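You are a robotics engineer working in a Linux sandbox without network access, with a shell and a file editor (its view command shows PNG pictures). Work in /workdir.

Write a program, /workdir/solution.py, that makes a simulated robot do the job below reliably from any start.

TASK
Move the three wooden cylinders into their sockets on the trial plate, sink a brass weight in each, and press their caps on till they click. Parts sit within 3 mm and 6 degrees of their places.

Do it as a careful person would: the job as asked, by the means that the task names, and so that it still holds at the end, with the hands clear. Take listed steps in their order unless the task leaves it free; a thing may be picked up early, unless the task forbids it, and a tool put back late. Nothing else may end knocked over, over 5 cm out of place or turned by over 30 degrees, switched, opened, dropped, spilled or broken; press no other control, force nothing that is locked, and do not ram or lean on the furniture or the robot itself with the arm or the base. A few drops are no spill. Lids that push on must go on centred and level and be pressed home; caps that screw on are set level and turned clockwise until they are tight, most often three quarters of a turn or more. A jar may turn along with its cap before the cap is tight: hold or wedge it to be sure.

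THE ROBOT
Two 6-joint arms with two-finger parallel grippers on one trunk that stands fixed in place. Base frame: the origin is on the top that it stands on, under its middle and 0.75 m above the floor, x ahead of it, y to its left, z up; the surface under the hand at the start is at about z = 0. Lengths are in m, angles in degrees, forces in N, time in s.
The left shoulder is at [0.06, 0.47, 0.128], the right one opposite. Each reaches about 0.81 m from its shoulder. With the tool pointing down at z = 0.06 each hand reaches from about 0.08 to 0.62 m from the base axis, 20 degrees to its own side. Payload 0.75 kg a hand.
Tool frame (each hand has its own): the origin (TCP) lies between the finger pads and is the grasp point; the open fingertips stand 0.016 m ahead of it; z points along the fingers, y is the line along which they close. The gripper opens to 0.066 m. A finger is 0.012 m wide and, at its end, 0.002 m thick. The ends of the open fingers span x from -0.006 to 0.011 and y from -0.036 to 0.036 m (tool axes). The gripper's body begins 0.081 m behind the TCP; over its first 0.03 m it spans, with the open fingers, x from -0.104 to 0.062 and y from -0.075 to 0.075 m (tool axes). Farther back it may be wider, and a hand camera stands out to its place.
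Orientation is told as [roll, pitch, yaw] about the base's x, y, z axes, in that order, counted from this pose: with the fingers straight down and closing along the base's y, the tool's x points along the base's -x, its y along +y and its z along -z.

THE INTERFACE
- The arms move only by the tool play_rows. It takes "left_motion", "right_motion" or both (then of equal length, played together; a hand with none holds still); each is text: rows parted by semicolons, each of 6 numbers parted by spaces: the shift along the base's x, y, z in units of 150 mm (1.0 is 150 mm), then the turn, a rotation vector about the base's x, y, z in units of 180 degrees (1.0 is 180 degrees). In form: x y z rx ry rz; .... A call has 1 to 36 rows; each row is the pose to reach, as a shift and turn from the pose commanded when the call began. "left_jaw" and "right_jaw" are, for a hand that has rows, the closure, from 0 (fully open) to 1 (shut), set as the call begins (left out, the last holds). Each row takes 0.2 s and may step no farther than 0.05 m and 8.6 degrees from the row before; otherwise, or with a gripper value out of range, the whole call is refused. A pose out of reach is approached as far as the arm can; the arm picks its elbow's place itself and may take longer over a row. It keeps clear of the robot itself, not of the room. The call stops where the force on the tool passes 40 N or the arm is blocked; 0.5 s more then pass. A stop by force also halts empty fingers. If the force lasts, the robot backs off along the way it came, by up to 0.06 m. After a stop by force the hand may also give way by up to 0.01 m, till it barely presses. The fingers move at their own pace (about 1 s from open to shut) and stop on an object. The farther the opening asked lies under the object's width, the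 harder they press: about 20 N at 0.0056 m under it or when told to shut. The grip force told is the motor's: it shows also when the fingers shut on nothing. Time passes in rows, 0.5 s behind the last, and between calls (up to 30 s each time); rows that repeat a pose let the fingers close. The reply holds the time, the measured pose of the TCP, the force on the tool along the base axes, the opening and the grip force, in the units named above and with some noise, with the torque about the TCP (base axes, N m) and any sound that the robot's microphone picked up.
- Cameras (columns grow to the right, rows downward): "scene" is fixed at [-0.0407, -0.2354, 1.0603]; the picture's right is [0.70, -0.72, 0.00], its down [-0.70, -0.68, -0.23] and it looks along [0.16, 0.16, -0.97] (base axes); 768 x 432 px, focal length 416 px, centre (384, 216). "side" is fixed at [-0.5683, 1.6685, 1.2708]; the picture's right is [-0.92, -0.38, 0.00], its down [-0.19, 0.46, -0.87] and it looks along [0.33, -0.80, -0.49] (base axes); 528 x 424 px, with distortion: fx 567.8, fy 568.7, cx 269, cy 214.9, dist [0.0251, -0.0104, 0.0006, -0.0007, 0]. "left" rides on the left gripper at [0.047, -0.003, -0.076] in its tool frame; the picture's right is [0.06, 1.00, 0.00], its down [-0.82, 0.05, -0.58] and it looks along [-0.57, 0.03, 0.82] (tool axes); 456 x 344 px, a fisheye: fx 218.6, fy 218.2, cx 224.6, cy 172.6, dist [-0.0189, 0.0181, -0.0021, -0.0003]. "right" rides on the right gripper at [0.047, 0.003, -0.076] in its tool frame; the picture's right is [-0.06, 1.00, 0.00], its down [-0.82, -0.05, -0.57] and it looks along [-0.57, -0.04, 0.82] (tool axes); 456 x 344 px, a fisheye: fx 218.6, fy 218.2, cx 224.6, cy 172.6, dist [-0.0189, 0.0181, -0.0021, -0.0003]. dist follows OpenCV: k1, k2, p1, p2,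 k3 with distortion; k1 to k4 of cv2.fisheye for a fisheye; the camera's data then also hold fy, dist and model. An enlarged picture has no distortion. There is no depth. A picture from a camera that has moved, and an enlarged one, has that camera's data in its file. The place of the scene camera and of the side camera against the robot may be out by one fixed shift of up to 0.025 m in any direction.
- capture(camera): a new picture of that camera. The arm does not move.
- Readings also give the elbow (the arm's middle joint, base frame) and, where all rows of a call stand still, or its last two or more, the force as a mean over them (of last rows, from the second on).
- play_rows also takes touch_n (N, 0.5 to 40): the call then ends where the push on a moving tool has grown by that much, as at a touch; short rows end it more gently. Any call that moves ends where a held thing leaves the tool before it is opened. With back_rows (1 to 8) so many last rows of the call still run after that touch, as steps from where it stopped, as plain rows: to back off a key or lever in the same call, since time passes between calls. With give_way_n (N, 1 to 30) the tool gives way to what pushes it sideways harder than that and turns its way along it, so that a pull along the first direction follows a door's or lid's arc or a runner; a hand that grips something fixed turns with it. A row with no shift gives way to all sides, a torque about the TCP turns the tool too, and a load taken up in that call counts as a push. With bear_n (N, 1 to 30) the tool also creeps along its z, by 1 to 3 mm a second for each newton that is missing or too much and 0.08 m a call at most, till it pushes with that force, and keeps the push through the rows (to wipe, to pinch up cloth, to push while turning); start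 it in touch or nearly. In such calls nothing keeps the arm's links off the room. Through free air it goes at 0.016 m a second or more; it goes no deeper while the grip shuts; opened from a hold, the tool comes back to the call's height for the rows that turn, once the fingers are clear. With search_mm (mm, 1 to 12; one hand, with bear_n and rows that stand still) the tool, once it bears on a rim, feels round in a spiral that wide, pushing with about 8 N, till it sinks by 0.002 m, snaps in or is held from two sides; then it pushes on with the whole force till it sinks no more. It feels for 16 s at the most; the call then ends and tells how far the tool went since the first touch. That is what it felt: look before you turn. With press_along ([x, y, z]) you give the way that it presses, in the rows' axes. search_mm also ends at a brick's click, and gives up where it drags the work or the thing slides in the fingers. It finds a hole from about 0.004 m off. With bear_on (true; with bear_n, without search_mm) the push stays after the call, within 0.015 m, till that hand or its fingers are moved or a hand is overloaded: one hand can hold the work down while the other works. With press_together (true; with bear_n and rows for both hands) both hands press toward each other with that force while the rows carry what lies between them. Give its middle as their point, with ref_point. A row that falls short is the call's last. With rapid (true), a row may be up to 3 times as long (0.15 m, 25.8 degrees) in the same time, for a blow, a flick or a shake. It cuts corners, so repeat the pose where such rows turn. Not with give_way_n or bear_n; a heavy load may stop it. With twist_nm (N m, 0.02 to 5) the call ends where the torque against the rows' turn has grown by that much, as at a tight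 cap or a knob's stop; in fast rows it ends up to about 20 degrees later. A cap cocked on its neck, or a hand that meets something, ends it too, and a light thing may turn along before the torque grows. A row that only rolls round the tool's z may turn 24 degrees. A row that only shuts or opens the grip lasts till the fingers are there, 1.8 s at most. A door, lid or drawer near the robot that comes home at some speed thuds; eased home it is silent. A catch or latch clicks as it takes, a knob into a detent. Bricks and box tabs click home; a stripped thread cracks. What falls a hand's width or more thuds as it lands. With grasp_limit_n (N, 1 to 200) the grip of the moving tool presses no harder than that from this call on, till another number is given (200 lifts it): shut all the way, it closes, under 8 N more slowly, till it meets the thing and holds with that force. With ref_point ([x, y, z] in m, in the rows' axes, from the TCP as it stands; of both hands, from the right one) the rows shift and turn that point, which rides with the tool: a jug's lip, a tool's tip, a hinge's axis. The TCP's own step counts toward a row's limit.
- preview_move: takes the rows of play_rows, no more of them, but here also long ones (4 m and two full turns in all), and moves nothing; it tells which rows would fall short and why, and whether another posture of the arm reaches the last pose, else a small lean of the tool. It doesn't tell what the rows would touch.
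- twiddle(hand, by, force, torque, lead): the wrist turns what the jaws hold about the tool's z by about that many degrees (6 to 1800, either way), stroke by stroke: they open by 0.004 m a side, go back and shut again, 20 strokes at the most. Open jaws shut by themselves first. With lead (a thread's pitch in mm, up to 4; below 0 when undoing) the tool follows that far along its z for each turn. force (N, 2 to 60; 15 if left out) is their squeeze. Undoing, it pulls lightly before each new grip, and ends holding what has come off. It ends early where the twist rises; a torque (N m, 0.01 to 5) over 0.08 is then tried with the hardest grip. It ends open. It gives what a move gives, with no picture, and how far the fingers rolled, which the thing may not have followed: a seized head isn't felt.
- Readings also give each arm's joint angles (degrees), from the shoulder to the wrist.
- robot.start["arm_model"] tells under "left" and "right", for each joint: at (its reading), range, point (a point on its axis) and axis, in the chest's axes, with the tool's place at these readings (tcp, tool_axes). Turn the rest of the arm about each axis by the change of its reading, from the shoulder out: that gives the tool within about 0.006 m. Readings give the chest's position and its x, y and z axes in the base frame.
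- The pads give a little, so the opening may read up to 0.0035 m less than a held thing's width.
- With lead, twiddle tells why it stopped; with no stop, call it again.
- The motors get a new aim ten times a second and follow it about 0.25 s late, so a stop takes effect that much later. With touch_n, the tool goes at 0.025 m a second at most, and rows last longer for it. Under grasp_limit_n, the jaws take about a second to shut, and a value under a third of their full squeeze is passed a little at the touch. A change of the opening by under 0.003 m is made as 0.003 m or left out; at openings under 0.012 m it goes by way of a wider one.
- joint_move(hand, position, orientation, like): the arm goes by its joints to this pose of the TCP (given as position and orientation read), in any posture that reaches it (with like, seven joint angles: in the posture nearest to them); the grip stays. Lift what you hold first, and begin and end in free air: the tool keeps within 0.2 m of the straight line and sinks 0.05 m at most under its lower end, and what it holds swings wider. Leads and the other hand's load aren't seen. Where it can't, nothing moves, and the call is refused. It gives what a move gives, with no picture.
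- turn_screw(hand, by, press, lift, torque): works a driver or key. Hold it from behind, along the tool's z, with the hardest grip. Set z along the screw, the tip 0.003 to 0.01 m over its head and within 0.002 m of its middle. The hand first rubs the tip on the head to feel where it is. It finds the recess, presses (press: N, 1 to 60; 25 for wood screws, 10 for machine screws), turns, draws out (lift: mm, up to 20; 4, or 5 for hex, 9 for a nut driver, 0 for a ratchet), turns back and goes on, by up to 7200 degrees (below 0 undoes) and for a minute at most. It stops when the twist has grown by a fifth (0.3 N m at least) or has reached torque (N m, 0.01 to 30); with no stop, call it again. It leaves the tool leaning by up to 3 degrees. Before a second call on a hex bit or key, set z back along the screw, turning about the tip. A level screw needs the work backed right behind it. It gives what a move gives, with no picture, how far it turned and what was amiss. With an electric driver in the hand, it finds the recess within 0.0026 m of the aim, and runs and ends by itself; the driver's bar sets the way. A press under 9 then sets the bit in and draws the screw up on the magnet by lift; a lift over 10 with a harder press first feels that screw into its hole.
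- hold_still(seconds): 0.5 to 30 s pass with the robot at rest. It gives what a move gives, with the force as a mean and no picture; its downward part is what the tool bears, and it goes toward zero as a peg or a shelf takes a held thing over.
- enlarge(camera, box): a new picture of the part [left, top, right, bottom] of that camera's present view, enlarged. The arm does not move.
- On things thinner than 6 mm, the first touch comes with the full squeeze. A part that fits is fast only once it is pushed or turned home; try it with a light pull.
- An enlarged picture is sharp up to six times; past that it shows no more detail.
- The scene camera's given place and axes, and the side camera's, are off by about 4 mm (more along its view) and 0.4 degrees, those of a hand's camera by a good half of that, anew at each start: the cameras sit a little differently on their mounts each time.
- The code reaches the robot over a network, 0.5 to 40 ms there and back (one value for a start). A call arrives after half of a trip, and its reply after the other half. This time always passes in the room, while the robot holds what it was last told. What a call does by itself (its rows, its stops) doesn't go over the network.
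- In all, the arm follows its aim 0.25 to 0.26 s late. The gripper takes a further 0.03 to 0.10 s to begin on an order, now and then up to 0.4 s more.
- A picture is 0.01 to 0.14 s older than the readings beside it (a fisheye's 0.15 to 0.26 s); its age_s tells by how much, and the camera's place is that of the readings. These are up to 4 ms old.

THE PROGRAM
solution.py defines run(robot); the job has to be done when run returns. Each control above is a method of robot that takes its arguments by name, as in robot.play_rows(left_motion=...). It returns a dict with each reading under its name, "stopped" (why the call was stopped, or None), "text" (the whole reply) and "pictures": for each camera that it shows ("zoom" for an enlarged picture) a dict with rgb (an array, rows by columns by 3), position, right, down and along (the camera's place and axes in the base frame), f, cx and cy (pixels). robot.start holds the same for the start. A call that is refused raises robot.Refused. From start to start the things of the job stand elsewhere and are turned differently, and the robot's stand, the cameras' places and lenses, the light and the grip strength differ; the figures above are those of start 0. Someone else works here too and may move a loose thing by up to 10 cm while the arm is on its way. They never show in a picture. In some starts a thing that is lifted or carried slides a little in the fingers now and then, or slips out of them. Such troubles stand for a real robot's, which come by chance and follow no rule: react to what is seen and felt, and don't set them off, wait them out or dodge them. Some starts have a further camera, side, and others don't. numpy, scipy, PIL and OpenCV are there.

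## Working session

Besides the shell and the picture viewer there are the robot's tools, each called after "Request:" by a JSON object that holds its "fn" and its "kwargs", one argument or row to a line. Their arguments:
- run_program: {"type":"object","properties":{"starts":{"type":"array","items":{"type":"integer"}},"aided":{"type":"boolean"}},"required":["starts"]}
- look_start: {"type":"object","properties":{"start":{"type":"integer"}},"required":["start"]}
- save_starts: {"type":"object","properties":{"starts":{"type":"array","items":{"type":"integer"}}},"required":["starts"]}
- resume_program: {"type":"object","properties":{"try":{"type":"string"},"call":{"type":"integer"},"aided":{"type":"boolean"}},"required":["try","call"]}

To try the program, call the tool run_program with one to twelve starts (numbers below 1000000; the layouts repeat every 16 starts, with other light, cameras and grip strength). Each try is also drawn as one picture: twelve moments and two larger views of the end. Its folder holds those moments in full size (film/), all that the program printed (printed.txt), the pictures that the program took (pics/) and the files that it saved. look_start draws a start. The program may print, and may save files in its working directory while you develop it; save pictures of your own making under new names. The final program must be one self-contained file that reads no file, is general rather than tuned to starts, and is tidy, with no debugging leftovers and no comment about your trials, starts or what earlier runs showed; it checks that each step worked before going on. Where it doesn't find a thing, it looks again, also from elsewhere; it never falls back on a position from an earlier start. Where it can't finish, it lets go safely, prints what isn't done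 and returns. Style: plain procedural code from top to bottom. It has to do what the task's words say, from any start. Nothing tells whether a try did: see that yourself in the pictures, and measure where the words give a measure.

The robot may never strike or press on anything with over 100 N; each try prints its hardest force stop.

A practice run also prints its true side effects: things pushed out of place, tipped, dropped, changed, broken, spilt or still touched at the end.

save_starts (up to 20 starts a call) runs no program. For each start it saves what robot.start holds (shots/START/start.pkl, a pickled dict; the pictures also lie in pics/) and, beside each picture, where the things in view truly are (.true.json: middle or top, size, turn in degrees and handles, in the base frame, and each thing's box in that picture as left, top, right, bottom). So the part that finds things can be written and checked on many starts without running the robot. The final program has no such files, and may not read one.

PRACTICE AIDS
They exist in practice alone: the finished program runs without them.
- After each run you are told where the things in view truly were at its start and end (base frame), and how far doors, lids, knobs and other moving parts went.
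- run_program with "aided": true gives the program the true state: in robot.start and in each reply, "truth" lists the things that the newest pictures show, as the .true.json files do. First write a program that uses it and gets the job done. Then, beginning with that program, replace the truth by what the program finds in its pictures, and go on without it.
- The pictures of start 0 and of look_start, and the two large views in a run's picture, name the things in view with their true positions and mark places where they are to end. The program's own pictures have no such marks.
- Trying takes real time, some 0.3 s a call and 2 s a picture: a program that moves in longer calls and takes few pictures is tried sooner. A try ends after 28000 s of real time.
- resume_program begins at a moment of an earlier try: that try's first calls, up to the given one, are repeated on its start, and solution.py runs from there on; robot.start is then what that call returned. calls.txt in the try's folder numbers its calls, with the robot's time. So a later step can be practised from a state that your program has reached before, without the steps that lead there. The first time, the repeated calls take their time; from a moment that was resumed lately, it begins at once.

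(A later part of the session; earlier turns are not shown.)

```bash
cd /workdir && cat src/10_head* src/50_arms* src/60_planning*
```

```text
"""Cylinder trial: tubes into their sockets, a weight into each, then the caps.

The scene camera maps the table. The arms are soft and read some degrees off, so
every grasp and every fit is steered by the hand's camera: models of the plate,
the parts and the fingers are fitted to the edges in its pictures.
Lengths are in metres and angles in radians unless a name says otherwise.
"""
import time
from contextlib import suppress
from itertools import combinations, product

import cv2
import numpy as np
from scipy.interpolate import BSpline
from scipy.spatial import ConvexHull
from scipy.spatial.transform import Rotation

MM = 0.001
DEG = np.pi / 180
UP = np.array([0.0, 0.0, 1.0])
HANDS = ("left", "right")

# The parts, each from large to small.
SIZES = ("large", "medium", "small")
RADIUS = {"tube": (0.026, 0.022, 0.018), "weight": (0.0151, 0.0119, 0.0089), "cap": (0.0265, 0.0225, 0.0185)}
HEIGHT = {"tube": (0.18, 0.15, 0.12), "weight": (0.051,) * 3, "cap": (0.032,) * 3}
NECK_STEP, NECK_HEIGHT = 0.003, 0.014
BORE_PLAY, BORE_DEPTH = 0.0008, 0.0377
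CHAMFER, CAP_WALL = 0.001, 0.003

# The plate, with its origin under the middle socket and y toward the red one.
PLATE_BACK, PLATE_FRONT, PLATE_HALF, PLATE_TOP = -0.055, 0.0497, 0.1498, 0.008
SOCKET_PITCH, SOCKET_PLAY, SOCKET_WALL, SOCKET_TOP, SOCKET_CHAMFER = 0.095, 0.001, 0.0054, 0.0278, 0.0015
SOCKET_COLOURS = ("red", "yellow", "blue")

# A finger's sections in tool axes: x from, x to, y from, y to (beyond half the opening), z.
FINGER_TIP = (-0.00164, 0.00815, 0.0, 0.00217, 0.016)
FINGER_ROOT = (-0.0268, 0.02255, 0.0069, 0.0326, -0.055)


# ---------------------------------------------------------------- geometry

def unit(v):
    return v / np.maximum(np.linalg.norm(v, axis=-1, keepdims=True), 1e-12)


def turn(vector):
    return Rotation.from_rotvec(vector).as_matrix()


def turn_vector(matrix):
    return Rotation.from_matrix(matrix).as_rotvec()


def swing(a, b):
    """The shortest rotation that takes direction a to direction b."""
    axis = np.cross(a, b)
    return turn(unit(axis) * np.arctan2(np.linalg.norm(axis), a @ b))


def about(axis, angle):
    """The rotation about the base's axis "x", "y" or "z", for one angle or an array of them."""
    k, i, j = np.roll([0, 1, 2], -"xyz".index(axis))
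    rot = np.zeros((*np.shape(angle), 3, 3))
    rot[..., k, k] = 1
    rot[..., i, i] = rot[..., j, j] = np.cos(angle)
    rot[..., j, i], rot[..., i, j] = np.sin(angle), -np.sin(angle)
    return rot


def pose(at, rot=np.eye(3)):
    matrix = np.zeros((*np.shape(at)[:-1], 4, 4))
    matrix[..., :3, :3], matrix[..., :3, 3], matrix[..., 3, 3] = rot, at, 1
    return matrix


def raised(frame, height):
    return pose(frame[:3, 3] + np.multiply.outer(height, UP), frame[:3, :3])


def carry(frame, points):
    return points @ frame[:3, :3].T + frame[:3, 3]


def nudge(frame, step):
    """A pose shifted by step[:3] and turned about its own origin by step[3:]."""
    return pose(frame[:3, 3] + step[:3], turn(step[3:]) @ frame[:3, :3])


def gap(frame, goal):
    """The step that nudges frame onto goal."""
    return np.r_[goal[:3, 3] - frame[:3, 3], turn_vector(goal[:3, :3] @ frame[:3, :3].T)]


def ramp(x, zero, one):
    return np.clip((x - zero) / (one - zero), 0, 1)


def batches(items, most):
    return [items[first:first + most] for first in range(0, len(items), most)]


# ---------------------------------------------------------------- the arms

SHOULDER = {"left": np.array([0.06, 0.47, 0.128]), "right": np.array([0.06, -0.47, 0.128])}
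UPPER_ARM, FOREARM, HAND_LENGTH, LONGEST_REACH = 0.30585, 0.3, 0.1997, 0.578
JOINT_RANGE = np.array([[-150, -85, 0, -100, 15, -160], [150, 77, 158, 100, 121, 160]]) * DEG
TOOL_DOWN = np.diag([-1.0, 1.0, -1.0])
FULL_OPENING = 0.066
FRICTION_LAG, STIFFEST_LAG = np.array([0.22, 0.7, 0.45, 0.15, 0.12, 0.2]) * DEG, 2.5 * DEG
JOINT_STIFFNESS = np.array([200, 200, 300, 150, 150, 50])
FIRST_DOUBT = np.diag([*np.radians([1.2, 0.7, 0.7, 3, 2, 3.5]), 12 * MM, 12 * MM]) ** 2
DOUBT_PER_RADIAN = np.diag([*np.radians([0.15, 0.15, 0.15, 0.3, 0.3, 0.3]), 0.5 * MM, 0.5 * MM]) ** 2
MOST_ROWS, TOUCH_NEWTONS = 36, 12

# The longest shift and turn in one row.
BRISK, CALM, GENTLE = (0.035, 7 * DEG), (0.014, 3 * DEG), (0.005, 1 * DEG)


def forward(hand, joints):
    """The tool's pose for these joint angles."""
    q = np.moveaxis(joints, -1, 0)
    forearm = about("z", q[0]) @ about("y", q[1] + q[2])
    rot = forearm @ about("z", q[3]) @ about("y", q[4]) @ about("z", q[5])
    return pose(elbow_place(hand, joints) + FOREARM * forearm[..., 2] + HAND_LENGTH * rot[..., 2], rot)


def elbow_place(hand, joints):
    return SHOULDER[hand] + UPPER_ARM * (about("z", joints[..., 0]) @ about("y", joints[..., 1]))[..., 2]


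def wrist_place(tool):
    return tool[..., :3, 3] - HAND_LENGTH * tool[..., :3, 2]


def inverse(hand, tool):
    """The joint angles, elbow up, for this pose of the tool."""
    x, y, z = np.moveaxis(wrist_place(tool) - SHOULDER[hand], -1, 0)
    cosine = (x * x + y * y + z * z - UPPER_ARM ** 2 - FOREARM ** 2) / (2 * UPPER_ARM * FOREARM)
    elbow = np.arccos(np.clip(cosine, -1, 1))
    shoulder = np.arctan2(np.hypot(x, y), z) - np.arctan2(FOREARM * np.sin(elbow), UPPER_ARM + FOREARM * np.cos(elbow))
    waist = np.arctan2(y, x)
    m = about("y", -shoulder - elbow) @ about("z", -waist) @ tool[..., :3, :3]
    return np.stack([waist, shoulder, elbow, np.arctan2(m[..., 1, 2], m[..., 0, 2]),
                     np.arccos(np.clip(m[..., 2, 2], -1, 1)), np.arctan2(m[..., 2, 1], -m[..., 2, 0])], -1)


def read_tool(hand, reply):
    rot = Rotation.from_euler("xyz", reply[hand + "_orientation"], degrees=True).as_matrix()
    return pose(reply[hand + "_position"], rot @ TOOL_DOWN)


def make_arm(robot, hand):
    """An arm's state.

    joints are the angles as read; the true ones lie off by offsets, and the whole arm stands off in the map
    by shift. doubt is the covariance of both.
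    The command leads the joints by sag, and by FRICTION_LAG in the sense in which they last ran.
    mount is the camera's pose in tool axes, and grip that of the held part.
    """
    tool = read_tool(hand, robot.start)
    return {"robot": robot, "hand": hand, "command": tool, "joints": inverse(hand, tool),
            "opening": robot.start[hand + "_opening"], "sag": np.zeros(6), "sense": np.zeros(6),
            "offsets": np.zeros(6), "shift": np.zeros(3), "doubt": FIRST_DOUBT,
            "mount": np.linalg.inv(tool) @ camera_pose(robot.start["pictures"][hand]),
            "held": None, "grip": None, "clicked": False}


def true_tool(arm):
    return pose(arm["shift"]) @ forward(arm["hand"], arm["joints"] + arm["offsets"])


def joints_for(arm, tools):
    """The joint angles, as they would read, for true poses of the tool."""
    return inverse(arm["hand"], pose(-arm["shift"]) @ tools) - arm["offsets"]


def lead(arm):
    """How far the command of each joint is ahead of it, beyond the sag."""
    return inverse(arm["hand"], arm["command"]) - arm["joints"] - arm["sag"]


def joint_slopes(arm, local):
    """How a pose that is fixed in tool axes changes with each joint."""
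    frames = forward(arm["hand"], arm["joints"] + arm["offsets"] + 1e-5 * np.eye(7, 6)) @ local
    return np.array([gap(frames[6], frame) for frame in frames[:6]]).T / 1e-5


def play(arm, commands, opening=None):
    """Play one call of commanded poses and take in its readings; a stop raises RuntimeError."""
    hand = arm["hand"]
    rows = [gap(arm["command"], command) / np.repeat([0.15, np.pi], 3) for command in commands]
    order = {hand + "_motion": "; ".join(" ".join(f"{value:.6f}" for value in row) for row in rows)}
    if opening is not None:
        order[hand + "_jaw"] = float(np.clip(1 - opening / FULL_OPENING, 0, 1))
    reply = arm["robot"].play_rows(**order)
    tool = read_tool(hand, reply)
    joints = inverse(hand, tool)
    drift = DOUBT_PER_RADIAN * (np.linalg.norm(joints - arm["joints"]) + 0.3) ** 2
    arm.update(command=commands[-1], joints=joints, doubt=arm["doubt"] + drift,
               opening=reply[hand + "_opening"], push=reply[hand + "_contact_force"][2],
               clicked=arm["clicked"] or "snap" in reply["text"] or "click" in reply["text"])
    if reply["stopped"]:
        arm["command"] = tool
        raise RuntimeError(reply["stopped"])


def set_opening(arm, opening):
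    """Move the fingers and wait until they have come to rest."""
    play(arm, [arm["command"]] * 2, opening)
    for _ in range(4):
        before = arm["opening"]
        play(arm, [arm["command"]])
        if abs(arm["opening"] - before) < 0.4 * MM:
            break


def follow(arm, poses, pace, in_touch=False):
    """Take the tool through true poses, with the command leading by what sag and friction take."""
    hand = arm["hand"]
    path = np.vstack([arm["joints"], joints_for(arm, poses)])
    if abs(np.diff(path, axis=0)).max() > np.pi / 2:
        raise RuntimeError(f"the {hand} wrist would have to swing round")
    tools = forward(hand, path)
    lengths = np.cumsum([0] + [max(np.linalg.norm(gap(a, b).reshape(2, 3), axis=1) / pace)
                               for a, b in zip(tools, tools[1:])])
    count = int(lengths[-1]) + 3
    strides = np.minimum(np.minimum(np.arange(count), np.arange(count)[::-1]) + 1, 3)
    stations = np.cumsum(np.r_[0, strides]) / strides.sum() * lengths[-1]
    path = np.array([np.interp(stations, lengths, angles) for angles in path.T]).T
    commands = []
    for before, joints in zip(path, path[1:]):
        arm["sense"] = np.clip(arm["sense"] + (joints - before) / (0.05 * DEG), -1, 1)
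        goal = forward(hand, joints + arm["sag"] + arm["sense"] * FRICTION_LAG)
        last = commands[-1] if commands else arm["command"]
        step = gap(last, goal)
        pieces = int(max(np.linalg.norm(step.reshape(2, 3), axis=1) / (0.048, 8.4 * DEG))) + 1
        commands += [nudge(last, step * (k + 1) / pieces) for k in range(pieces)]
    for batch in batches(commands, MOST_ROWS):
        play(arm, batch)
    if not in_touch and arm["push"] < TOUCH_NEWTONS:
        arm["sag"] += 0.7 * (lead(arm) - arm["sense"] * FRICTION_LAG)


def move(arm, goal, pace, in_touch=False):
    """Take the tool along a straight line to a true pose."""
    start = true_tool(arm)
    line = [nudge(start, gap(start, goal) * share) for share in np.linspace(0, 1, 9)[1:]]
    follow(arm, np.array(line), pace, in_touch)


def settle(arm, goal, near):
    """Move to a true pose, and again while the tool has come to rest in free air farther off than near."""
    for attempt in range(4):
        off = gap(true_tool(arm), goal)
        if np.linalg.norm(off[:3]) < near and np.linalg.norm(off[3:5]) < 1 * DEG:
            break
        move(arm, goal, GENTLE if attempt else CALM)
        if arm["push"] > TOUCH_NEWTONS:
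            break


def step_joints(arm, change, rows=1):
    """Change the command of single joints, so that the others stay stuck where they are."""
    joints = inverse(arm["hand"], arm["command"])
    play(arm, forward(arm["hand"], np.linspace(joints, joints + change, rows + 1)[1:]))


def wrist_change(arm, local, place):
    """The turn of the wrist that brings a point, given in tool axes, over a place; and how far off it is."""
    off = (place - carry(true_tool(arm), local))[:2]
    change = np.linalg.solve(joint_slopes(arm, pose(local))[:2, 3:5], off)
    return np.r_[0, 0, 0, np.clip(change, -1.5 * DEG, 1.5 * DEG), 0], np.linalg.norm(off)


def trim(arm, local, place, near):
    """Bring a point, given in tool axes, over a place with the wrist alone, whose joints stick the least."""
    ease = -0.7 * arm["sense"] * FRICTION_LAG * [1, 1, 1, 0, 0, 0]
    for attempt in range(14):
        change, off = wrist_change(arm, local, place)
        if off < near + attempt * 0.1 * MM and not ease.any():
            break
        step_joints(arm, 0.8 * change + ease)
        ease, arm["sense"] = np.zeros(6), np.zeros(6)
        if arm["push"] > TOUCH_NEWTONS:
            break


def lower(arm, depth):
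    """Sink by depth with the shoulder alone; False if the tool comes to rest on something before that."""
    goal, start, most_lead = true_tool(arm)[2, 3] - depth, arm["joints"][1], STIFFEST_LAG
    lever = -joint_slopes(arm, np.eye(4))[2, 1]
    shoulder = np.eye(6)[1]
    step_joints(arm, shoulder * (0.8 * FRICTION_LAG[1] - lead(arm)[1] + 0.005 / lever), 4)
    while true_tool(arm)[2, 3] > goal:
        if arm["joints"][1] > start + 0.002 / lever:
            most_lead = min(most_lead, lead(arm)[1] + 0.9 * DEG)
        if lead(arm)[1] > most_lead:
            return False
        step_joints(arm, shoulder * 0.002 / lever, 2)
    arm["sense"][1] = 1
    return True


# ---------------------------------------------------------------- keeping clear of things
# A stance places the tool from its shoulder: bearing, distance, height, twist from the bearing, tilt, sideways lean.

# Balls that cover the gripper, in tool axes: x, y, z, radius, and the share of the opening that adds to y.
HAND_BALLS = np.array(
    [(x, y, -88, 20, 0) for x in (-10, 10) for y in (-62, -21, 21, 62)]
    + [(-104, 0, -118, 35, 0), (-60, 0, -122, 24, 0), (49, 0, -88, 18, 0), (0, 0, -128, 42, 0), (0, 0, -165, 42, 0)]
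    + [(x, side * y, z, radius, side * 500) for side in (-1, 1)
       for x, y, z, radius in ((3, 1, 11, 5), (2, 4, -3, 10), (1, 9, -24, 17), (0, 16, -54, 26))]) * MM
# The radii of six balls from the elbow to the wrist, and of four from the elbow to the shoulder.
ARM_RADII = np.array([55, 50, 40, 40, 45, 45, 52, 40, 40, 50]) * MM
AMPLE = 0.03
WALL_FROM_PLATE, LEFT_BOUND = 0.645, 0.72
ELBOW_CRANK = np.array([0, -11.2, 0, 0, 0, 0]) * DEG
MAST = [((0, 0, 0), (0, 0, 0.04), 0.052), ((0, 0, 0), (0, 0, 0.11), 0.042), ((0, 0, 0.07), (-0.22, 0, 0.68), 0.035),
        ((-0.13, -0.075, 0.7), (-0.13, 0.035, 0.7), 0.048)]


def stance_tool(hand, stance):
    bearing, distance, height, twist, tilt, lean = np.moveaxis(stance, -1, 0)
    x, y, _ = SHOULDER[hand]
    return pose(np.stack([x + distance * np.cos(bearing), y + distance * np.sin(bearing), height], -1),
                about("z", bearing + twist) @ about("x", lean) @ about("y", -tilt) @ TOOL_DOWN)


def tool_stance(hand, tool):
    x, y, _ = tool[:3, 3] - SHOULDER[hand]
    bearing = np.arctan2(y, x)
    rot = about("z", -bearing) @ tool[:3, :3] @ TOOL_DOWN
    return np.array([bearing, np.hypot(x, y), tool[2, 3], np.arctan2(-rot[0, 1], rot[1, 1]),
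                     np.arctan2(rot[2, 0], rot[2, 2]), np.arcsin(rot[2, 1])])


def arm_balls(hand, tools, opening, load=()):
    """The centres and radii of balls that cover an arm and its load at each of the tool's poses."""
    local = np.vstack([HAND_BALLS, *load])
    points = local[:, :3] + np.outer(local[:, 4] * opening, (0, 1, 0))
    joints = inverse(hand, tools)
    elbow, crank = elbow_place(hand, joints)[:, None], elbow_place(hand, joints + ELBOW_CRANK)[:, None]
    centres = [points @ tools[:, :3, :3].transpose(0, 2, 1) + tools[:, None, :3, 3],
               elbow + np.linspace(0, 1, 6)[:, None] * (wrist_place(tools)[:, None] - elbow),
               crank + np.array([[0], [0.25], [0.5], [0.75]]) * (SHOULDER[hand] - crank)]
    return np.concatenate(centres, 1), np.r_[local[:, 3], ARM_RADII], joints


def load_balls(part, grip):
    """Balls, in tool axes, that cover a held part."""
    radius, height = part["radius"], part["height"]
    levels = np.linspace(0.45 * radius, height - 0.45 * radius, int(height / radius / 1.2) + 1)
    return [(*carry(grip, level * UP), 1.1 * radius, 0) for level in levels]


def make_obstacles(job, hand, parts):
    """What an arm has to keep off: posts (foot, head, radius), the planes round the leaflet, and a floor."""
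    other = HANDS[hand == "left"]
    posts = [*MAST, (SHOULDER[hand] * [1, 1, 0], SHOULDER[hand] * [1, 1, 0.2], 0.11),
             (SHOULDER[other] * [1, 1, 0], SHOULDER[other] + 0.5 * UP, 0.11),
             (SHOULDER[other] + (0.2, 0, 0.17), SHOULDER[other] + (0.2, 0, 0.5), 0.13)]
    for size in range(3):
        foot = socket_place(job["plate"], size) * [1, 1, 0]
        posts.append((foot, foot + SOCKET_TOP * UP, RADIUS["tube"][size] + SOCKET_PLAY + SOCKET_WALL))
    posts += [(part["pose"][:3, 3], carry(part["pose"], part["height"] * UP), part["radius"]) for part in parts]
    feet, heads, radii = (np.array(column, float) for column in zip(*posts))
    planes = LEAFLET["planes"] @ np.linalg.inv(job["leaflet"])
    return {"middle": (feet + heads) / 2, "axis": unit(heads - feet), "half": np.linalg.norm(heads - feet, axis=1) / 2,
            "radius": radii, "planes": planes, "floor": 0.0, "wall": job["plate"]["pose"][1, 3] - WALL_FROM_PLATE}


def make_blockers(job):
    """Rough models of all that may hide a part: the leaflet, the mast and both arms."""
    posts, things = list(MAST), [{"kind": "leaflet", "pose": job["leaflet"], "solids": [LEAFLET]}]
    for hand, arm in job["arms"].items():
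        tool, foot = true_tool(arm), SHOULDER[hand] * [1, 1, 0]
        crank, elbow = (elbow_place(hand, arm["joints"] + bend) for bend in (ELBOW_CRANK, 0))
        body = carry(tool, np.array([(0, 0, -90), (0, -76, -88), (0, 76, -88), (0, 0, -118), (-127, 0, -118)]) * MM)
        posts += [(foot, foot + 0.02 * UP, 0.1), (foot, SHOULDER[hand], 0.06), (SHOULDER[hand], crank, 0.035),
                  (crank, elbow, 0.06), (elbow, wrist_place(tool), 0.045), (wrist_place(tool), body[0], 0.042),
                  (*body[1:3], 0.028), (*body[3:], 0.03)]
        things.append(dict(make_fingers(tool, arm["opening"]), in_hand=False))
    return things + [make_post(*post) for post in posts]


def socket_place(plate, size):
    return carry(plate["pose"], np.array([0, (1 - size) * SOCKET_PITCH, PLATE_TOP]))


def distance_to(obstacles, points):
    """How far points lie from the nearest post or the leaflet."""
    flat = points.reshape(-1, 3).astype(np.float32)
    middle, axis, half, radius = (obstacles[key].astype(np.float32) for key in ("middle", "axis", "half", "radius"))
    along = axis @ flat.T - (axis * middle).sum(1)[:, None]
    square = (flat ** 2).sum(1) - 2 * middle @ flat.T + (middle ** 2).sum(1)[:, None]
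    side, end = np.sqrt(np.maximum(square - along ** 2, 0)) - radius[:, None], abs(along) - half[:, None]
    posts = np.sqrt(np.maximum(side, 0) ** 2 + np.maximum(end, 0) ** 2) + np.minimum(np.maximum(side, end), 0)
    leaflet = (obstacles["planes"][:, :3] @ flat.T + obstacles["planes"][:, 3:]).max(0)
    return np.minimum(posts.min(0), leaflet).reshape(points.shape[:-1])


def clearance(hand, tools, opening, load, obstacles):
    """The room that the arm has at each of the tool's poses; below zero if it touches or cannot reach."""
    centres, radii, joints = arm_balls(hand, tools, opening, load)
    sides = np.minimum(centres[..., 1] - obstacles["wall"], LEFT_BOUND - centres[..., 1] + (centres[..., 2] > 0.3))
    room = np.minimum(distance_to(obstacles, centres), sides)
    count = len(HAND_BALLS) + len(load)
    own = np.linalg.norm((centres[:, :count] - SHOULDER[hand])[..., :2], axis=-1) - 0.07
    floor = centres[:, :count, 2] - obstacles["floor"] + np.where(radii[:count] < 0.011, AMPLE, 0.005)
    room[:, :count] = np.minimum(room[:, :count], np.minimum(own, floor))
    slack = np.minimum(0.2 * np.minimum(joints - JOINT_RANGE[0], JOINT_RANGE[1] - joints).min(1),
                       LONGEST_REACH - np.linalg.norm(wrist_place(tools) - SHOULDER[hand], axis=1))
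    return np.minimum((room - radii).min(1), 3 * slack)


def plan_path(hand, start, goal, opening, load, obstacles):
    """A smooth way between two poses of the tool, as poses, and the room that the arm has at each."""
    ends = np.array([tool_stance(hand, start), tool_stance(hand, goal)])
    scale = np.array([0.35, 1, 1, 0.08, 0.15, 0.15])
    knots = np.r_[0, 0, 0, 1, 2, 3, 3, 3] / 3
    line = ends[0] + np.outer((0, 1, 3, 5, 6), ends[1] - ends[0]) / 6
    end_room = clearance(hand, stance_tool(hand, ends), opening, load, obstacles)

    def judge(points, count):
        stances = BSpline(knots, np.eye(5), 2)(np.linspace(0, 1, count)) @ points
        tools = stance_tool(hand, stances)
        room = clearance(hand, tools.reshape(-1, 4, 4), opening, load, obstacles).reshape(-1, count)
        from_ends = np.linalg.norm((stances[:, :, None] - ends) * scale, axis=-1)
        lack = np.maximum(np.minimum((end_room + 0.3 * from_ends).min(2), 1.5 * AMPLE) - room, 0)
        length = np.sqrt(((np.diff(stances, axis=1) * scale) ** 2).sum((1, 2)) * count)
        return length + 20 * lack.max(1) + 30 * lack.mean(1), tools, room

    chance = np.random.default_rng(0)
    best, best_cost = line, np.inf
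    for lift in (0.03, 0.12, 0.06):
        mean = line + np.outer((0, 1, 1, 1, 0), (0, 0, lift, 0, 0))
        width = np.outer((0, 1, 1, 1, 0), np.array([0.05] * 5 + [0]) / scale)
        for _ in range(7):
            trials = mean + width * chance.standard_normal((100, *line.shape))
            trials[0], trials[1] = mean, best
            costs = judge(trials, 28)[0]
            if costs.min() < best_cost:
                best, best_cost = trials[costs.argmin()], costs.min()
            chosen = trials[np.argsort(costs)[:12]]
            mean, width = chosen.mean(0), 0.3 * width + 0.7 * chosen.std(0)
        _, tools, room = judge(best[None], 80)
        if room.min() > min(AMPLE, *end_room) - 3 * MM:
            break
    return tools[0], room[0]
```

```bash
cd /workdir && cat src/65_choosing* src/70_looking*
```

```text
# ---------------------------------------------------------------- choosing how to carry a part

PAD = np.array([0.003, 0.0, 0.011])
GRASP_DEPTH = {"tube": 0.032, "weight": 0.017, "cap": 0.018}
MOUTH = {"tube": SOCKET_TOP - PLATE_TOP, "weight": BORE_DEPTH, "cap": NECK_HEIGHT}
GATE = dict(MOUTH, cap=NECK_HEIGHT + HEIGHT["weight"][0] - BORE_DEPTH)
HEADROOM = 0.036
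STEEPEST_TILT = {"tube": (20, 25, 30), "weight": (30, 30, 30), "cap": (30, 30, 30)}
RELAY_COST, LEAST_ROOM = 0.012, -0.008
TWISTS, LEANS = np.arange(-150, 151, 10) * DEG, np.arange(-50, 51, 10) * DEG


def grips_for(part):
    """The poses, in tool axes, in which a part may be held: near its top, or if it lies by its middle or its ends."""
    depth, height, by_the_ends = GRASP_DEPTH[part["kind"]], part["height"], []
    if is_lying(part["pose"]):
        tilts = np.arange(50, 111, 10) if part["kind"] == "tube" else np.arange(40, 141, 10)
        tilts, level = np.r_[tilts, tilts - 180], height / 2
        if height < FULL_OPENING:
            by_the_ends = about("x", np.array([-90, 90]) * DEG)
    elif is_upright(part["pose"]):
        tilts, level = np.r_[0:46:5, -10, -20], height - depth
    else:
        tilts, level = 180 + np.r_[-40, -30, 30:61:10], depth
    return [pose(PAD - rot[2] * level, rot.T) for rot in (*about("y", -tilts * DEG) @ TOOL_DOWN, *by_the_ends)]


def width_in(part, grip):
    """How far a part keeps the fingers apart in this grip."""
    return part["height"] if abs(grip[1, 2]) > 0.5 else 2 * part["radius"]


def wide_opening(part, grip):
    return min(width_in(part, grip) + (0.012 if is_lying(part["pose"]) else 0.022), FULL_OPENING)


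def holding_tool(frame, grip, spin):
    """The pose of a tool that holds a part at the pose frame, for one spin about its axis or an array of them."""
    return frame @ pose(np.zeros((*np.shape(spin), 3)), about("z", spin)) @ np.linalg.inv(grip)


def lift_of(part, frame, grip, seated):
    """How far over a hold the hand comes and goes."""
    level = (PAD - grip[:3, 3]) @ grip[:3, 2]
    depth = part["radius"] if is_lying(frame) else part["height"] - level if is_upright(frame) else level
    return HEADROOM + max(depth, GATE[part["kind"]] * seated)


def best_hold(hand, part, frame, grip, obstacles, seated):
    """The merit and the spin of the roomiest way to take or leave a part at the pose frame."""
    opening = wide_opening(dict(part, pose=frame), grip)
    if is_lying(frame):
        finger_dip = (opening / 2 + 2 * MM) * np.hypot(*grip[1, :2]) * abs(np.sin(LEANS)) + 4 * MM
        turns, ahead, front, cost = LEANS[finger_dip < part["radius"]], -UP, grip[2, :2], 0.003
    else:
        front = np.sign(frame[2, 2]) * np.array([grip[1, 1], -grip[1, 0]])
        turns, ahead, cost = TWISTS, frame[:3, 3] - SHOULDER[hand], 0.001
    x, y = ahead @ frame[:3, :2]
    spins = np.arctan2(y, x) + turns - np.arctan2(front[1], front[0])
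    column = np.repeat(holding_tool(frame, grip, spins)[None], 3, 0)
    column[..., 2, 3] += np.array([[0], [0.5], [1]]) * lift_of(part, frame, grip, seated)
    room = clearance(hand, column.reshape(-1, 4, 4), opening, (), obstacles).reshape(3, -1).min(0)
    merit = np.minimum(room, AMPLE) - cost * abs(turns)
    return merit.max(), spins[merit.argmax()]


def find_part(job, kind, size):
    return next((part for part in job["parts"] if (part["kind"], part["size"]) == (kind, size)), None)


def host_of(job, part):
    """The thing that takes the part."""
    return job["plate"] if part["kind"] == "tube" else find_part(job, "tube", part["size"])


def seat_place(part, host):
    """Where the part's foot is when it is home in or on its host."""
    if part["kind"] == "tube":
        return socket_place(host, part["size"])
    return carry(host["pose"], (host["height"] - MOUTH[part["kind"]]) * UP)


def at_seat(job, part):
    return np.linalg.norm((middle_of(part) - seat_place(part, host_of(job, part)))[:2]) < 0.02


def obstacles_round(job, hand, part, seated):
    """What the hand has to keep off while it holds this part on the table or at its seat."""
    return make_obstacles(job, hand, [other for other in job["parts"] if other["size"] != part["size"]
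                                      or other["kind"] != part["kind"] and not (seated and other.get("placed"))])


def free_spots(job, part):
    """Bare spots of the table round the plate, each with the distance to the nearest thing."""
    spots = table_grid((0.26, 0), 0.18, 0.3, 0.01)
    posts = distance_to(obstacles_round(job, "left", part, False), spots + 0.01 * UP)
    room = np.minimum(posts, off_plate(job["plate"], spots) + 0.01)
    enough = 0.06 + (part["radius"] if is_upright(part["pose"]) else part["height"] / 2)
    merit = np.where(room > part["radius"] + 0.025, np.minimum(room, enough) - 0.05 * abs(spots[:, 1]), -1)
    return [(spots[n], room[n], 0.03 * (enough - merit[n])) for n in peaks(spots, merit, 0.05, 0, 30)]


def distrust(part, grips):
    """What counts against each hand with each of these grips for being like one that has failed on this part."""
    cost = np.zeros((len(HANDS), len(grips)))
    for hand, grip in part.get("failed", ()):
        cost[HANDS.index(hand)] += 3 * MM * (1 + (np.array(grips)[:, :3, 2] @ grip[:3, 2] > np.cos(7 * DEG)))
    return cost


def choose_way(job, part):
    """How best to carry a part: its merit, the least room on the whole way home, the hand, the grip, and the pose
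    on the table to leave the part in if it cannot go to its seat at once ("relay")."""
    obstacles = {key: obstacles_round(job, key[0], part, key[1]) for key in product(HANDS, (False, True))}

    def rooms(frame, grips, seated=False, wanted=None):
        return np.array([[best_hold(hand, part, frame, grip, obstacles[hand, seated], seated)[0]
                          if wanted is None or wanted[side, n] else -1 for n, grip in enumerate(grips)]
                         for side, hand in enumerate(HANDS)])

    def way_from(frame, stages):
        """The best way from the pose frame, straight to the seat or to the beginning of one of the ways stages."""
        grips = grips_for(dict(part, pose=frame))
        taking = rooms(frame, grips, at_seat(job, dict(part, pose=frame)))
        strain = 0.012 * abs(abs(np.array(grips)[:, 0, 2]) - 0.17) * is_upright(frame) + distrust(part, grips)
        room = np.minimum(taking[:, :seating.shape[1]], seating) if is_upright(frame) else taking - 1
        options = [(room - strain[:, :room.shape[1]], room, None)]
        for stage in stages if taking.max() > LEAST_ROOM else ():
            room = np.minimum(taking, rooms(stage["pose"], grips, wanted=taking > LEAST_ROOM))
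            merit = 0.8 * np.minimum(room - strain, stage["merit"]) + 0.1 * (room - strain + stage["merit"])
            options.append((merit - RELAY_COST - stage["penalty"], np.minimum(room, stage["room"]), stage["pose"]))
        merit, room, relay = max(options, key=lambda option: option[0].max())
        best = np.unravel_index(merit.argmax(), merit.shape)
        return {"part": part, "pose": frame, "merit": merit[best], "room": room[best], "hand": HANDS[best[0]],
                "grip": grips[best[1]], "relay": relay}

    def best_way(stages):
        either_way_up = part["kind"] == "weight" and is_lying(part["pose"])
        frames = [part["pose"], end_for_end(part)["pose"]][:1 + either_way_up]
        return max((way_from(frame, stages) for frame in frames), key=lambda way: way["merit"])

    steep_grips = grips_for(dict(part, pose=np.eye(4)))[:STEEPEST_TILT[part["kind"]][part["size"]] // 5 + 1]
    seating = rooms(pose(seat_place(part, host_of(job, part))), steep_grips, True)
    way = best_way([])
    if way["merit"] < AMPLE - RELAY_COST:
        spots = free_spots(job, part)
        standing = [dict(way_from(pose(spot), []), penalty=penalty) for spot, _, penalty in spots]
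        way = best_way(standing)
        if way["room"] < RELAY_COST and not is_upright(part["pose"]):
            on_its_side = rest_poses(part["kind"], part["size"], True)[0]
            lying = [dict(way_from(pose(spot, heading) @ on_its_side, [stage]), penalty=0)
                     for (spot, room, _), stage in zip(spots, standing)
                     if room > part["height"] / 2 + 0.015 and stage["room"] > 0
                     for heading in about("z", np.arange(12) * np.pi / 6)]
            way = best_way(standing + sorted(lying, key=lambda stage: -stage["merit"])[:40])
    return way


# ---------------------------------------------------------------- looking and mapping

PARKED = np.array([0, 0.22, 0.32, 0, 0, 0])
VANTAGES = np.array([(50, 0.3, 0.3, 0, -10), (90, 0.26, 0.3, 0, -10), (60, 0.36, 0.29, 140, 0), (10, 0.3, 0.3, 0, -15)])
SCREWED_DOWN, SEATED = spread(0.05, 0.05, 0.02, 0.02), spread(1, 0.05, 0.02, 0.5)
LOOSE, IN_FINGERS = spread(4, 0.05, 0.02, 3), spread(3, 3, 2, 2)
REACHES = (0.05, 0.03, 0.02, 0.012, 0.008)
SURE = 0.55
LEAST_CREDIT = {"tube": 0.55, "weight": 0.55, "cap": 0.68}
WORST_ERROR = (0.05, 15 * DEG)


def name_of(kind, size):
    return f"{SIZES[size]} {'cylinder' if kind == 'tube' else kind}"


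def surround(place, radius, low, high):
    """Points round an upright cylinder."""
    return np.vstack([place + radius * circle(12) + z * UP for z in (low, high)])


def other_parts(job, part):
    return [other for other in job["parts"] if other is not part]


def missing_parts(job, kinds=RADIUS):
    return [(kind, size) for kind in kinds for size in range(3) if not find_part(job, kind, size)]


def forget(job, part):
    """Take a part off the map. It may have fallen over, and the scene camera may have been wrong about it."""
    job["parts"] = other_parts(job, part)
    job["lost"].add((part["kind"], part["size"]))
    job["disproved"].append(part)


def travel(job, arm, goal):
    """Take the tool to a true pose on a way that is clear of everything."""
    hand, held = arm["hand"], arm["held"]
    obstacles = make_obstacles(job, hand, other_parts(job, held))
    obstacles["floor"] = max((HEIGHT["tube"][size] + 0.015 for _, size in missing_parts(job, ["tube"])), default=0)
    load = load_balls(held, arm["grip"]) if held else ()
    tools, room = plan_path(hand, true_tool(arm), goal, arm["opening"], load, obstacles)
    note(f"travel {arm['hand']} to {goal[:3, 3].round(3)} room {(room[[0, room.argmin(), -1]] * 1e3).round()}")  #DEV
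    if room.min() < min(room[0], 0) - 4 * MM:
        raise RuntimeError(f"there is no clear way for the {hand} arm")
    follow(arm, tools, BRISK)


def park(job, arm):
    goal = stance_tool(arm["hand"], PARKED)
    if np.linalg.norm(gap(true_tool(arm), goal)[:3]) > 1.5 * AMPLE:
        travel(job, arm, goal)


def use_arm(job, hand):
    """Park the other arm and give this one."""
    park(job, job["arms"][HANDS[hand == "left"]])
    return job["arms"][hand]


def withdraw(job, hand):
    """Park an arm before anything is known: up, back along itself, and round."""
    arm = job["arms"][hand]
    start = tool_stance(hand, true_tool(arm))
    risen = np.array([start[0], start[1] - 0.04, max(start[2], 0.25), *start[3:]])
    drawn = np.array([0.9 * start[0], 0.26, 0.31, *(0.7 * start[3:])])
    stances = np.vstack([np.linspace(a, b, 8) for a, b in ((start, risen), (risen, drawn), (drawn, PARKED))])
    follow(arm, stance_tool(hand, stances), BRISK)


def locate(job, arm, views, doubt):
    """Fit a hand's camera and copies of the plate and the parts to its views, with this doubt about the arm."""
    tool, slopes = true_tool(arm), np.c_[joint_slopes(arm, arm["mount"]), np.eye(6, 2)]
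    camera = expected = tool @ arm["mount"]
    before = after = slopes @ doubt @ slopes.T + spread(0.5, 0.5, 0.1, 0.1)
    copies = [dict(thing, shown=0, support=0.0, seen=None, in_hand=thing is arm["held"])
              for thing in (job["plate"], *job["parts"])]
    things, freedom, resting = [], {"camera": before}, []
    for thing in copies:
        outline = surround(np.zeros(3), thing.get("radius", 0.1) + 0.02, 0, thing.get("height", 0))
        if thing["in_hand"] or pixels(views[0], camera, carry(thing["pose"], outline))[1].any():
            at_rest = SCREWED_DOWN if thing["kind"] == "plate" else SEATED if thing.get("placed") else LOOSE
            freedom[len(things)] = IN_FINGERS if thing["in_hand"] else at_rest
            resting += [len(things)] * (not thing["in_hand"])
            things.append(thing)
    things.append(make_fingers(tool, arm["opening"]))
    reach = min(2 * np.sqrt(np.trace(before[3:, 3:]) + np.trace(before[:3, :3]) / 0.2 ** 2), 14 * DEG)
    if reach > 2 * DEG and resting:
        aimed = aim(views[0], camera, things, resting, reach)
        for thing in things:
            if thing["in_hand"]:
                thing["pose"] = aimed @ np.linalg.inv(camera) @ thing["pose"]
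        camera = aimed
    if len(freedom) > 1:
        camera, after = fit(views, camera, things, freedom, REACHES, head_start=gap(expected, camera))
    error = gap(forward(arm["hand"], arm["joints"]), camera @ np.linalg.inv(arm["mount"]))
    if any(np.linalg.norm(error.reshape(2, 3), axis=1) > WORST_ERROR):
        for number in resting:
            things[number]["support"] = 0.0
    gain = doubt @ slopes.T @ np.linalg.inv(before)
    return {"camera": camera, "copies": copies, "things": things,
            "shift": np.r_[gain[6:] @ gap(expected, camera), 0], "doubt": doubt - gain @ (before - after) @ gain.T,
            "shown": sum(things[n]["shown"] for n in resting),
            "found": sum(things[n]["shown"] * things[n]["support"] for n in resting)}


def refit_held(views, camera, part, things, tool):
    """Where a held part fits poorly, try whether it has slid or swung between the fingers."""
    others, start = [thing for thing in things if thing is not part], part["pose"]
    hinge = tool @ pose(PAD)
    for swung, slid in product((0, -15, 15, -30, 30), (0, 7, 14, 21, 28, -7)):
        if part["support"] > (SURE if swung else 0.85) or part["shown"] < 20:
            break
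        frame = hinge @ pose((0, 0, 0), about("y", swung * DEG)) @ np.linalg.inv(hinge) @ start @ pose(-slid * MM * UP)
        trial = dict(part, pose=frame)
        fit(views, camera, [trial, *others], {0: IN_FINGERS}, REACHES)
        if trial["support"] > part["support"] + 0.08 and trial["shown"] >= 20:
            part.update(trial)


def look(job, arm, detail=None):
    """Fit what the hand's camera shows, with an enlarged view of the points detail, and give the whole view.

    This corrects the arm's pose and the grip; the plate and each part get their fitted copy as "seen".
    """
    tool, held = true_tool(arm), arm["held"]
    views = [take_view(job["robot"], arm["hand"])]
    if detail is not None:
        views.append(take_zoom(job["robot"], views[0], tool @ arm["mount"], detail))
    if held:
        held["pose"] = tool @ arm["grip"]
    best = locate(job, arm, views, arm["doubt"])
    if best["found"] < SURE * best["shown"]:
        anew = locate(job, arm, views, FIRST_DOUBT)
        if anew["found"] > 1.3 * best["found"] and anew["copies"][0]["support"] * anew["copies"][0]["shown"] > 20:
            best = anew
    for thing, copy in zip((job["plate"], *job["parts"]), best["copies"]):
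        thing["seen"] = copy
    seen_tool = best["camera"] @ np.linalg.inv(arm["mount"])
    if best["found"] > max(15, 0.3 * best["shown"]):
        arm.update(shift=arm["shift"] + best["shift"], doubt=best["doubt"])
        arm["offsets"] = arm["offsets"] + joints_for(arm, seen_tool) - arm["joints"]
    if held:
        refit_held(views, best["camera"], held["seen"], best["things"], seen_tool)
        if held["seen"]["support"] > 0.4:
            arm["grip"] = np.linalg.inv(seen_tool) @ held["seen"]["pose"]
    note_look(job, arm, views, best["camera"], best["things"], 0, tool)  #DEV
    return views[0]


def all_but(job, kind, size):
    """All that a picture may show besides this part."""
    return [job["plate"], *make_blockers(job), *other_parts(job, find_part(job, kind, size))]


def is_astray(job, view, camera, kind, size):
    """Whether a part is missing, or is loose and not where the view should show it."""
    part = find_part(job, kind, size)
    if part is None or "placed" in part or any(arm["held"] is part for arm in job["arms"].values()):
        return part is None
    visible, filled = presence(view, camera, part, all_but(job, kind, size))
    return visible > 0.7 and filled < 0.2


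def identify(job, view, camera, kind, sizes, place):
    """The part of this kind that an enlarged view shows near a place, or None."""
    fallen = [size for size in sizes if (kind, size) in job["lost"] or find_part(job, kind, size)]
    height = HEIGHT[kind][0]
    zoom = take_zoom(job["robot"], view, camera, surround(place, 0.045 + 0.4 * height * bool(fallen), 0, height))
    places, best, best_credit = ground(job["plate"], place, 0.03, 0.03, 0.002), None, LEAST_CREDIT[kind]
    text = ""  #DEV
    for size, lying in [*product(sizes, [False]), *product(fallen, [True])]:
        others = all_but(job, kind, size)
        for part in fit_loose(zoom, camera, others, kind, size, places, lying, size in fallen):
            visible, filled = presence(zoom, camera, part, others)
            credit = part["support"] * ramp(visible, 0, 0.6) * ramp(filled, 0, 0.6)
            text += f" {size}{'U' if is_upright(part['pose']) else 'L' if lying else 'D'}:{part['support']:.2f},{visible:.1f},{filled:.1f}" * int(part["support"] > 0.5)  #DEV
            if credit > best_credit:
                best, best_credit = part, credit
    note(f"spot {kind} {place[:2].round(3)} {view['name']} {best_credit * bool(best):.2f}{text}")  #DEV
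    return best


def is_disproved(job, part):
    return any(other["kind"] == part["kind"] and np.linalg.norm(middle_of(other) - middle_of(part)) < 0.01
               for other in job["disproved"])


def spot_parts(job, view, camera):
    """Seek the parts that are astray in a view, and enter them in the map."""
    eye = camera[:3, 3]
    places = ground(job["plate"], job["plate"]["pose"][:3, 3] - (0.04, 0, 0), 0.36, 0.6, 0.003)
    for kind in RADIUS:
        sizes = [size for size in range(3) if is_astray(job, view, camera, kind, size)]
        for lying in (False, True):
            sought = [size for size in sizes if not lying or (kind, size) in job["lost"] or find_part(job, kind, size)]
            if not sought:
                break
            merit = np.max([outline_merits(view, camera, kind, size, places, lying).max(0) for size in sought], axis=0)
            likely, merit = places[merit > 0.35], merit[merit > 0.35]
            sights = likely + UP * (RADIUS[kind][1] if lying else 0.6 * HEIGHT[kind][2]) - eye
            depth, _, face = cast(all_but(job, kind, sought[0]), eye, unit(sights))
            merit *= (depth > np.linalg.norm(sights, axis=1)) & ~np.isin(face, LOOK_ALIKES[kind])
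            for n in peaks(likely, merit, 0.025, 0, 4 + 2 * len(sizes)):
                part = sizes and identify(job, view, camera, kind, sizes, likely[n])
                if part and not (view["name"] == "scene" and is_disproved(job, part)):
                    sizes.remove(part["size"])
                    job["parts"] = [*other_parts(job, find_part(job, kind, part["size"])), part]


def survey(job):
    spot_parts(job, take_view(job["robot"], "scene"), job["scene"])


def look_round(job, arm):
    """Look for missing parts with a hand's camera, and then with the scene camera."""
    view = look(job, arm)
    spot_parts(job, view, true_tool(arm) @ arm["mount"])
    if missing_parts(job):
        survey(job)


def search(job, kinds):
    """Look from one place after another while a part of these kinds is missing."""
    for hand in HANDS:
        if missing_parts(job, kinds):
            use_arm(job, hand)
            survey(job)
    for vantage, hand in product(VANTAGES, HANDS):
        if missing_parts(job, kinds):
            arm, inward = use_arm(job, hand), -np.sign(SHOULDER[hand][1]) * DEG
            set_opening(arm, FULL_OPENING)
            travel(job, arm, stance_tool(hand, np.r_[vantage * (inward, 1, 1, inward, DEG), 0]))
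            look_round(job, arm)


def spot_or_peek(job, spot, view, camera):
    """What spot finds in a view; failing that, each parked arm swings in high over the table to look for it."""
    found = spot(view, camera)
    for hand, arm in job["arms"].items():
        if found is None:
            swung = PARKED - np.sign(SHOULDER[hand][1]) * np.array([65 * DEG, 0, 0, 0, 0, 0])
            path = stance_tool(hand, np.linspace(PARKED, swung, 12))
            follow(arm, path, BRISK)
            found = spot(take_view(job["robot"], hand), true_tool(arm) @ arm["mount"])
            follow(arm, path[::-1], BRISK)
    return found


def map_table(job):
    """Find the plate, the leaflet and the parts with the scene camera."""
    robot = job["robot"]
    view, camera = take_view(robot, "scene"), camera_pose(robot.start["pictures"]["scene"])
    plate = spot_or_peek(job, spot_plate, view, camera)
    if plate is None:
        raise RuntimeError("the trial plate is not in sight")
    zoom = take_zoom(robot, view, camera, carry(plate["pose"], 1.15 * plate["solids"][0]["corners"]))
    camera, _ = fit([zoom], camera, [plate], {"camera": spread(0.01, 15, 0.01, 0.01), 0: spread(20, 0.01, 0.01, 5)},
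                    (0.012, 0.008, 0.005, 0.003, 0.002), 0.005)
    leaflet = spot_or_peek(job, spot_leaflet, view, camera)
    note(f"plate {plate['pose'][:3, 3].round(3)} {plate['support']:.2f} leaflet {None if leaflet is None else leaflet[:3, 3].round(3)}")  #DEV
    if leaflet is None:
        # A leaflet that no camera shows may stand anywhere behind the plate, so the arms keep out of there.
        leaflet = plate["pose"] @ pose((0.13, 0, 0))
    job.update(plate=plate, leaflet=leaflet, scene=camera)
    spot_parts(job, view, camera)


def get_bearings(job, hand):
    """Look at the plate from above, to learn the arm's offsets and how its camera sits toward the fingers.

    The map, which shares the scene camera's error, is shifted to suit the first arm.
    """
    arm = use_arm(job, hand)
    stance = tool_stance(hand, pose(job["plate"]["pose"][:3, 3]))
    travel(job, arm, stance_tool(hand, np.array([stance[0], stance[1] - 0.16, 0.26, 0, 0, 0])))
    for _ in range(2):
        arm["doubt"] = FIRST_DOUBT
        view = look(job, arm)
    if job["plate"]["seen"]["support"] < 0.4:
        raise RuntimeError(f"the {hand} hand's camera does not show the plate")
    camera, fingers = true_tool(arm) @ arm["mount"], make_fingers(true_tool(arm), arm["opening"])
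    fit([view], camera, [fingers], {0: spread(3, 3, 0.15, 0.15)}, (0.08, *REACHES))
    note(f"fingers {fingers['support']:.2f} {fingers['shown']} {(gap(arm['mount'], np.linalg.inv(fingers['pose']) @ camera) * 1e3).round(1)}")  #DEV
    if fingers["support"] > 0.4:
        arm["mount"] = np.linalg.inv(fingers["pose"]) @ camera
    arm["offsets"] = arm["offsets"] + joints_for(arm, camera @ np.linalg.inv(arm["mount"])) - arm["joints"]
    if hand == HANDS[0]:
        shift = gap(true_tool(arm), forward(hand, arm["joints"]))[:3] * [1, 1, 0]
        note(f"shift {shift.round(4)}")  #DEV
        for thing in (job["plate"], *job["parts"]):
            thing["pose"] = pose(shift) @ thing["pose"]
        job.update(leaflet=pose(shift) @ job["leaflet"], scene=pose(shift) @ job["scene"])
        arm["shift"] = arm["shift"] + shift
    if missing_parts(job):
        look_round(job, arm)
```

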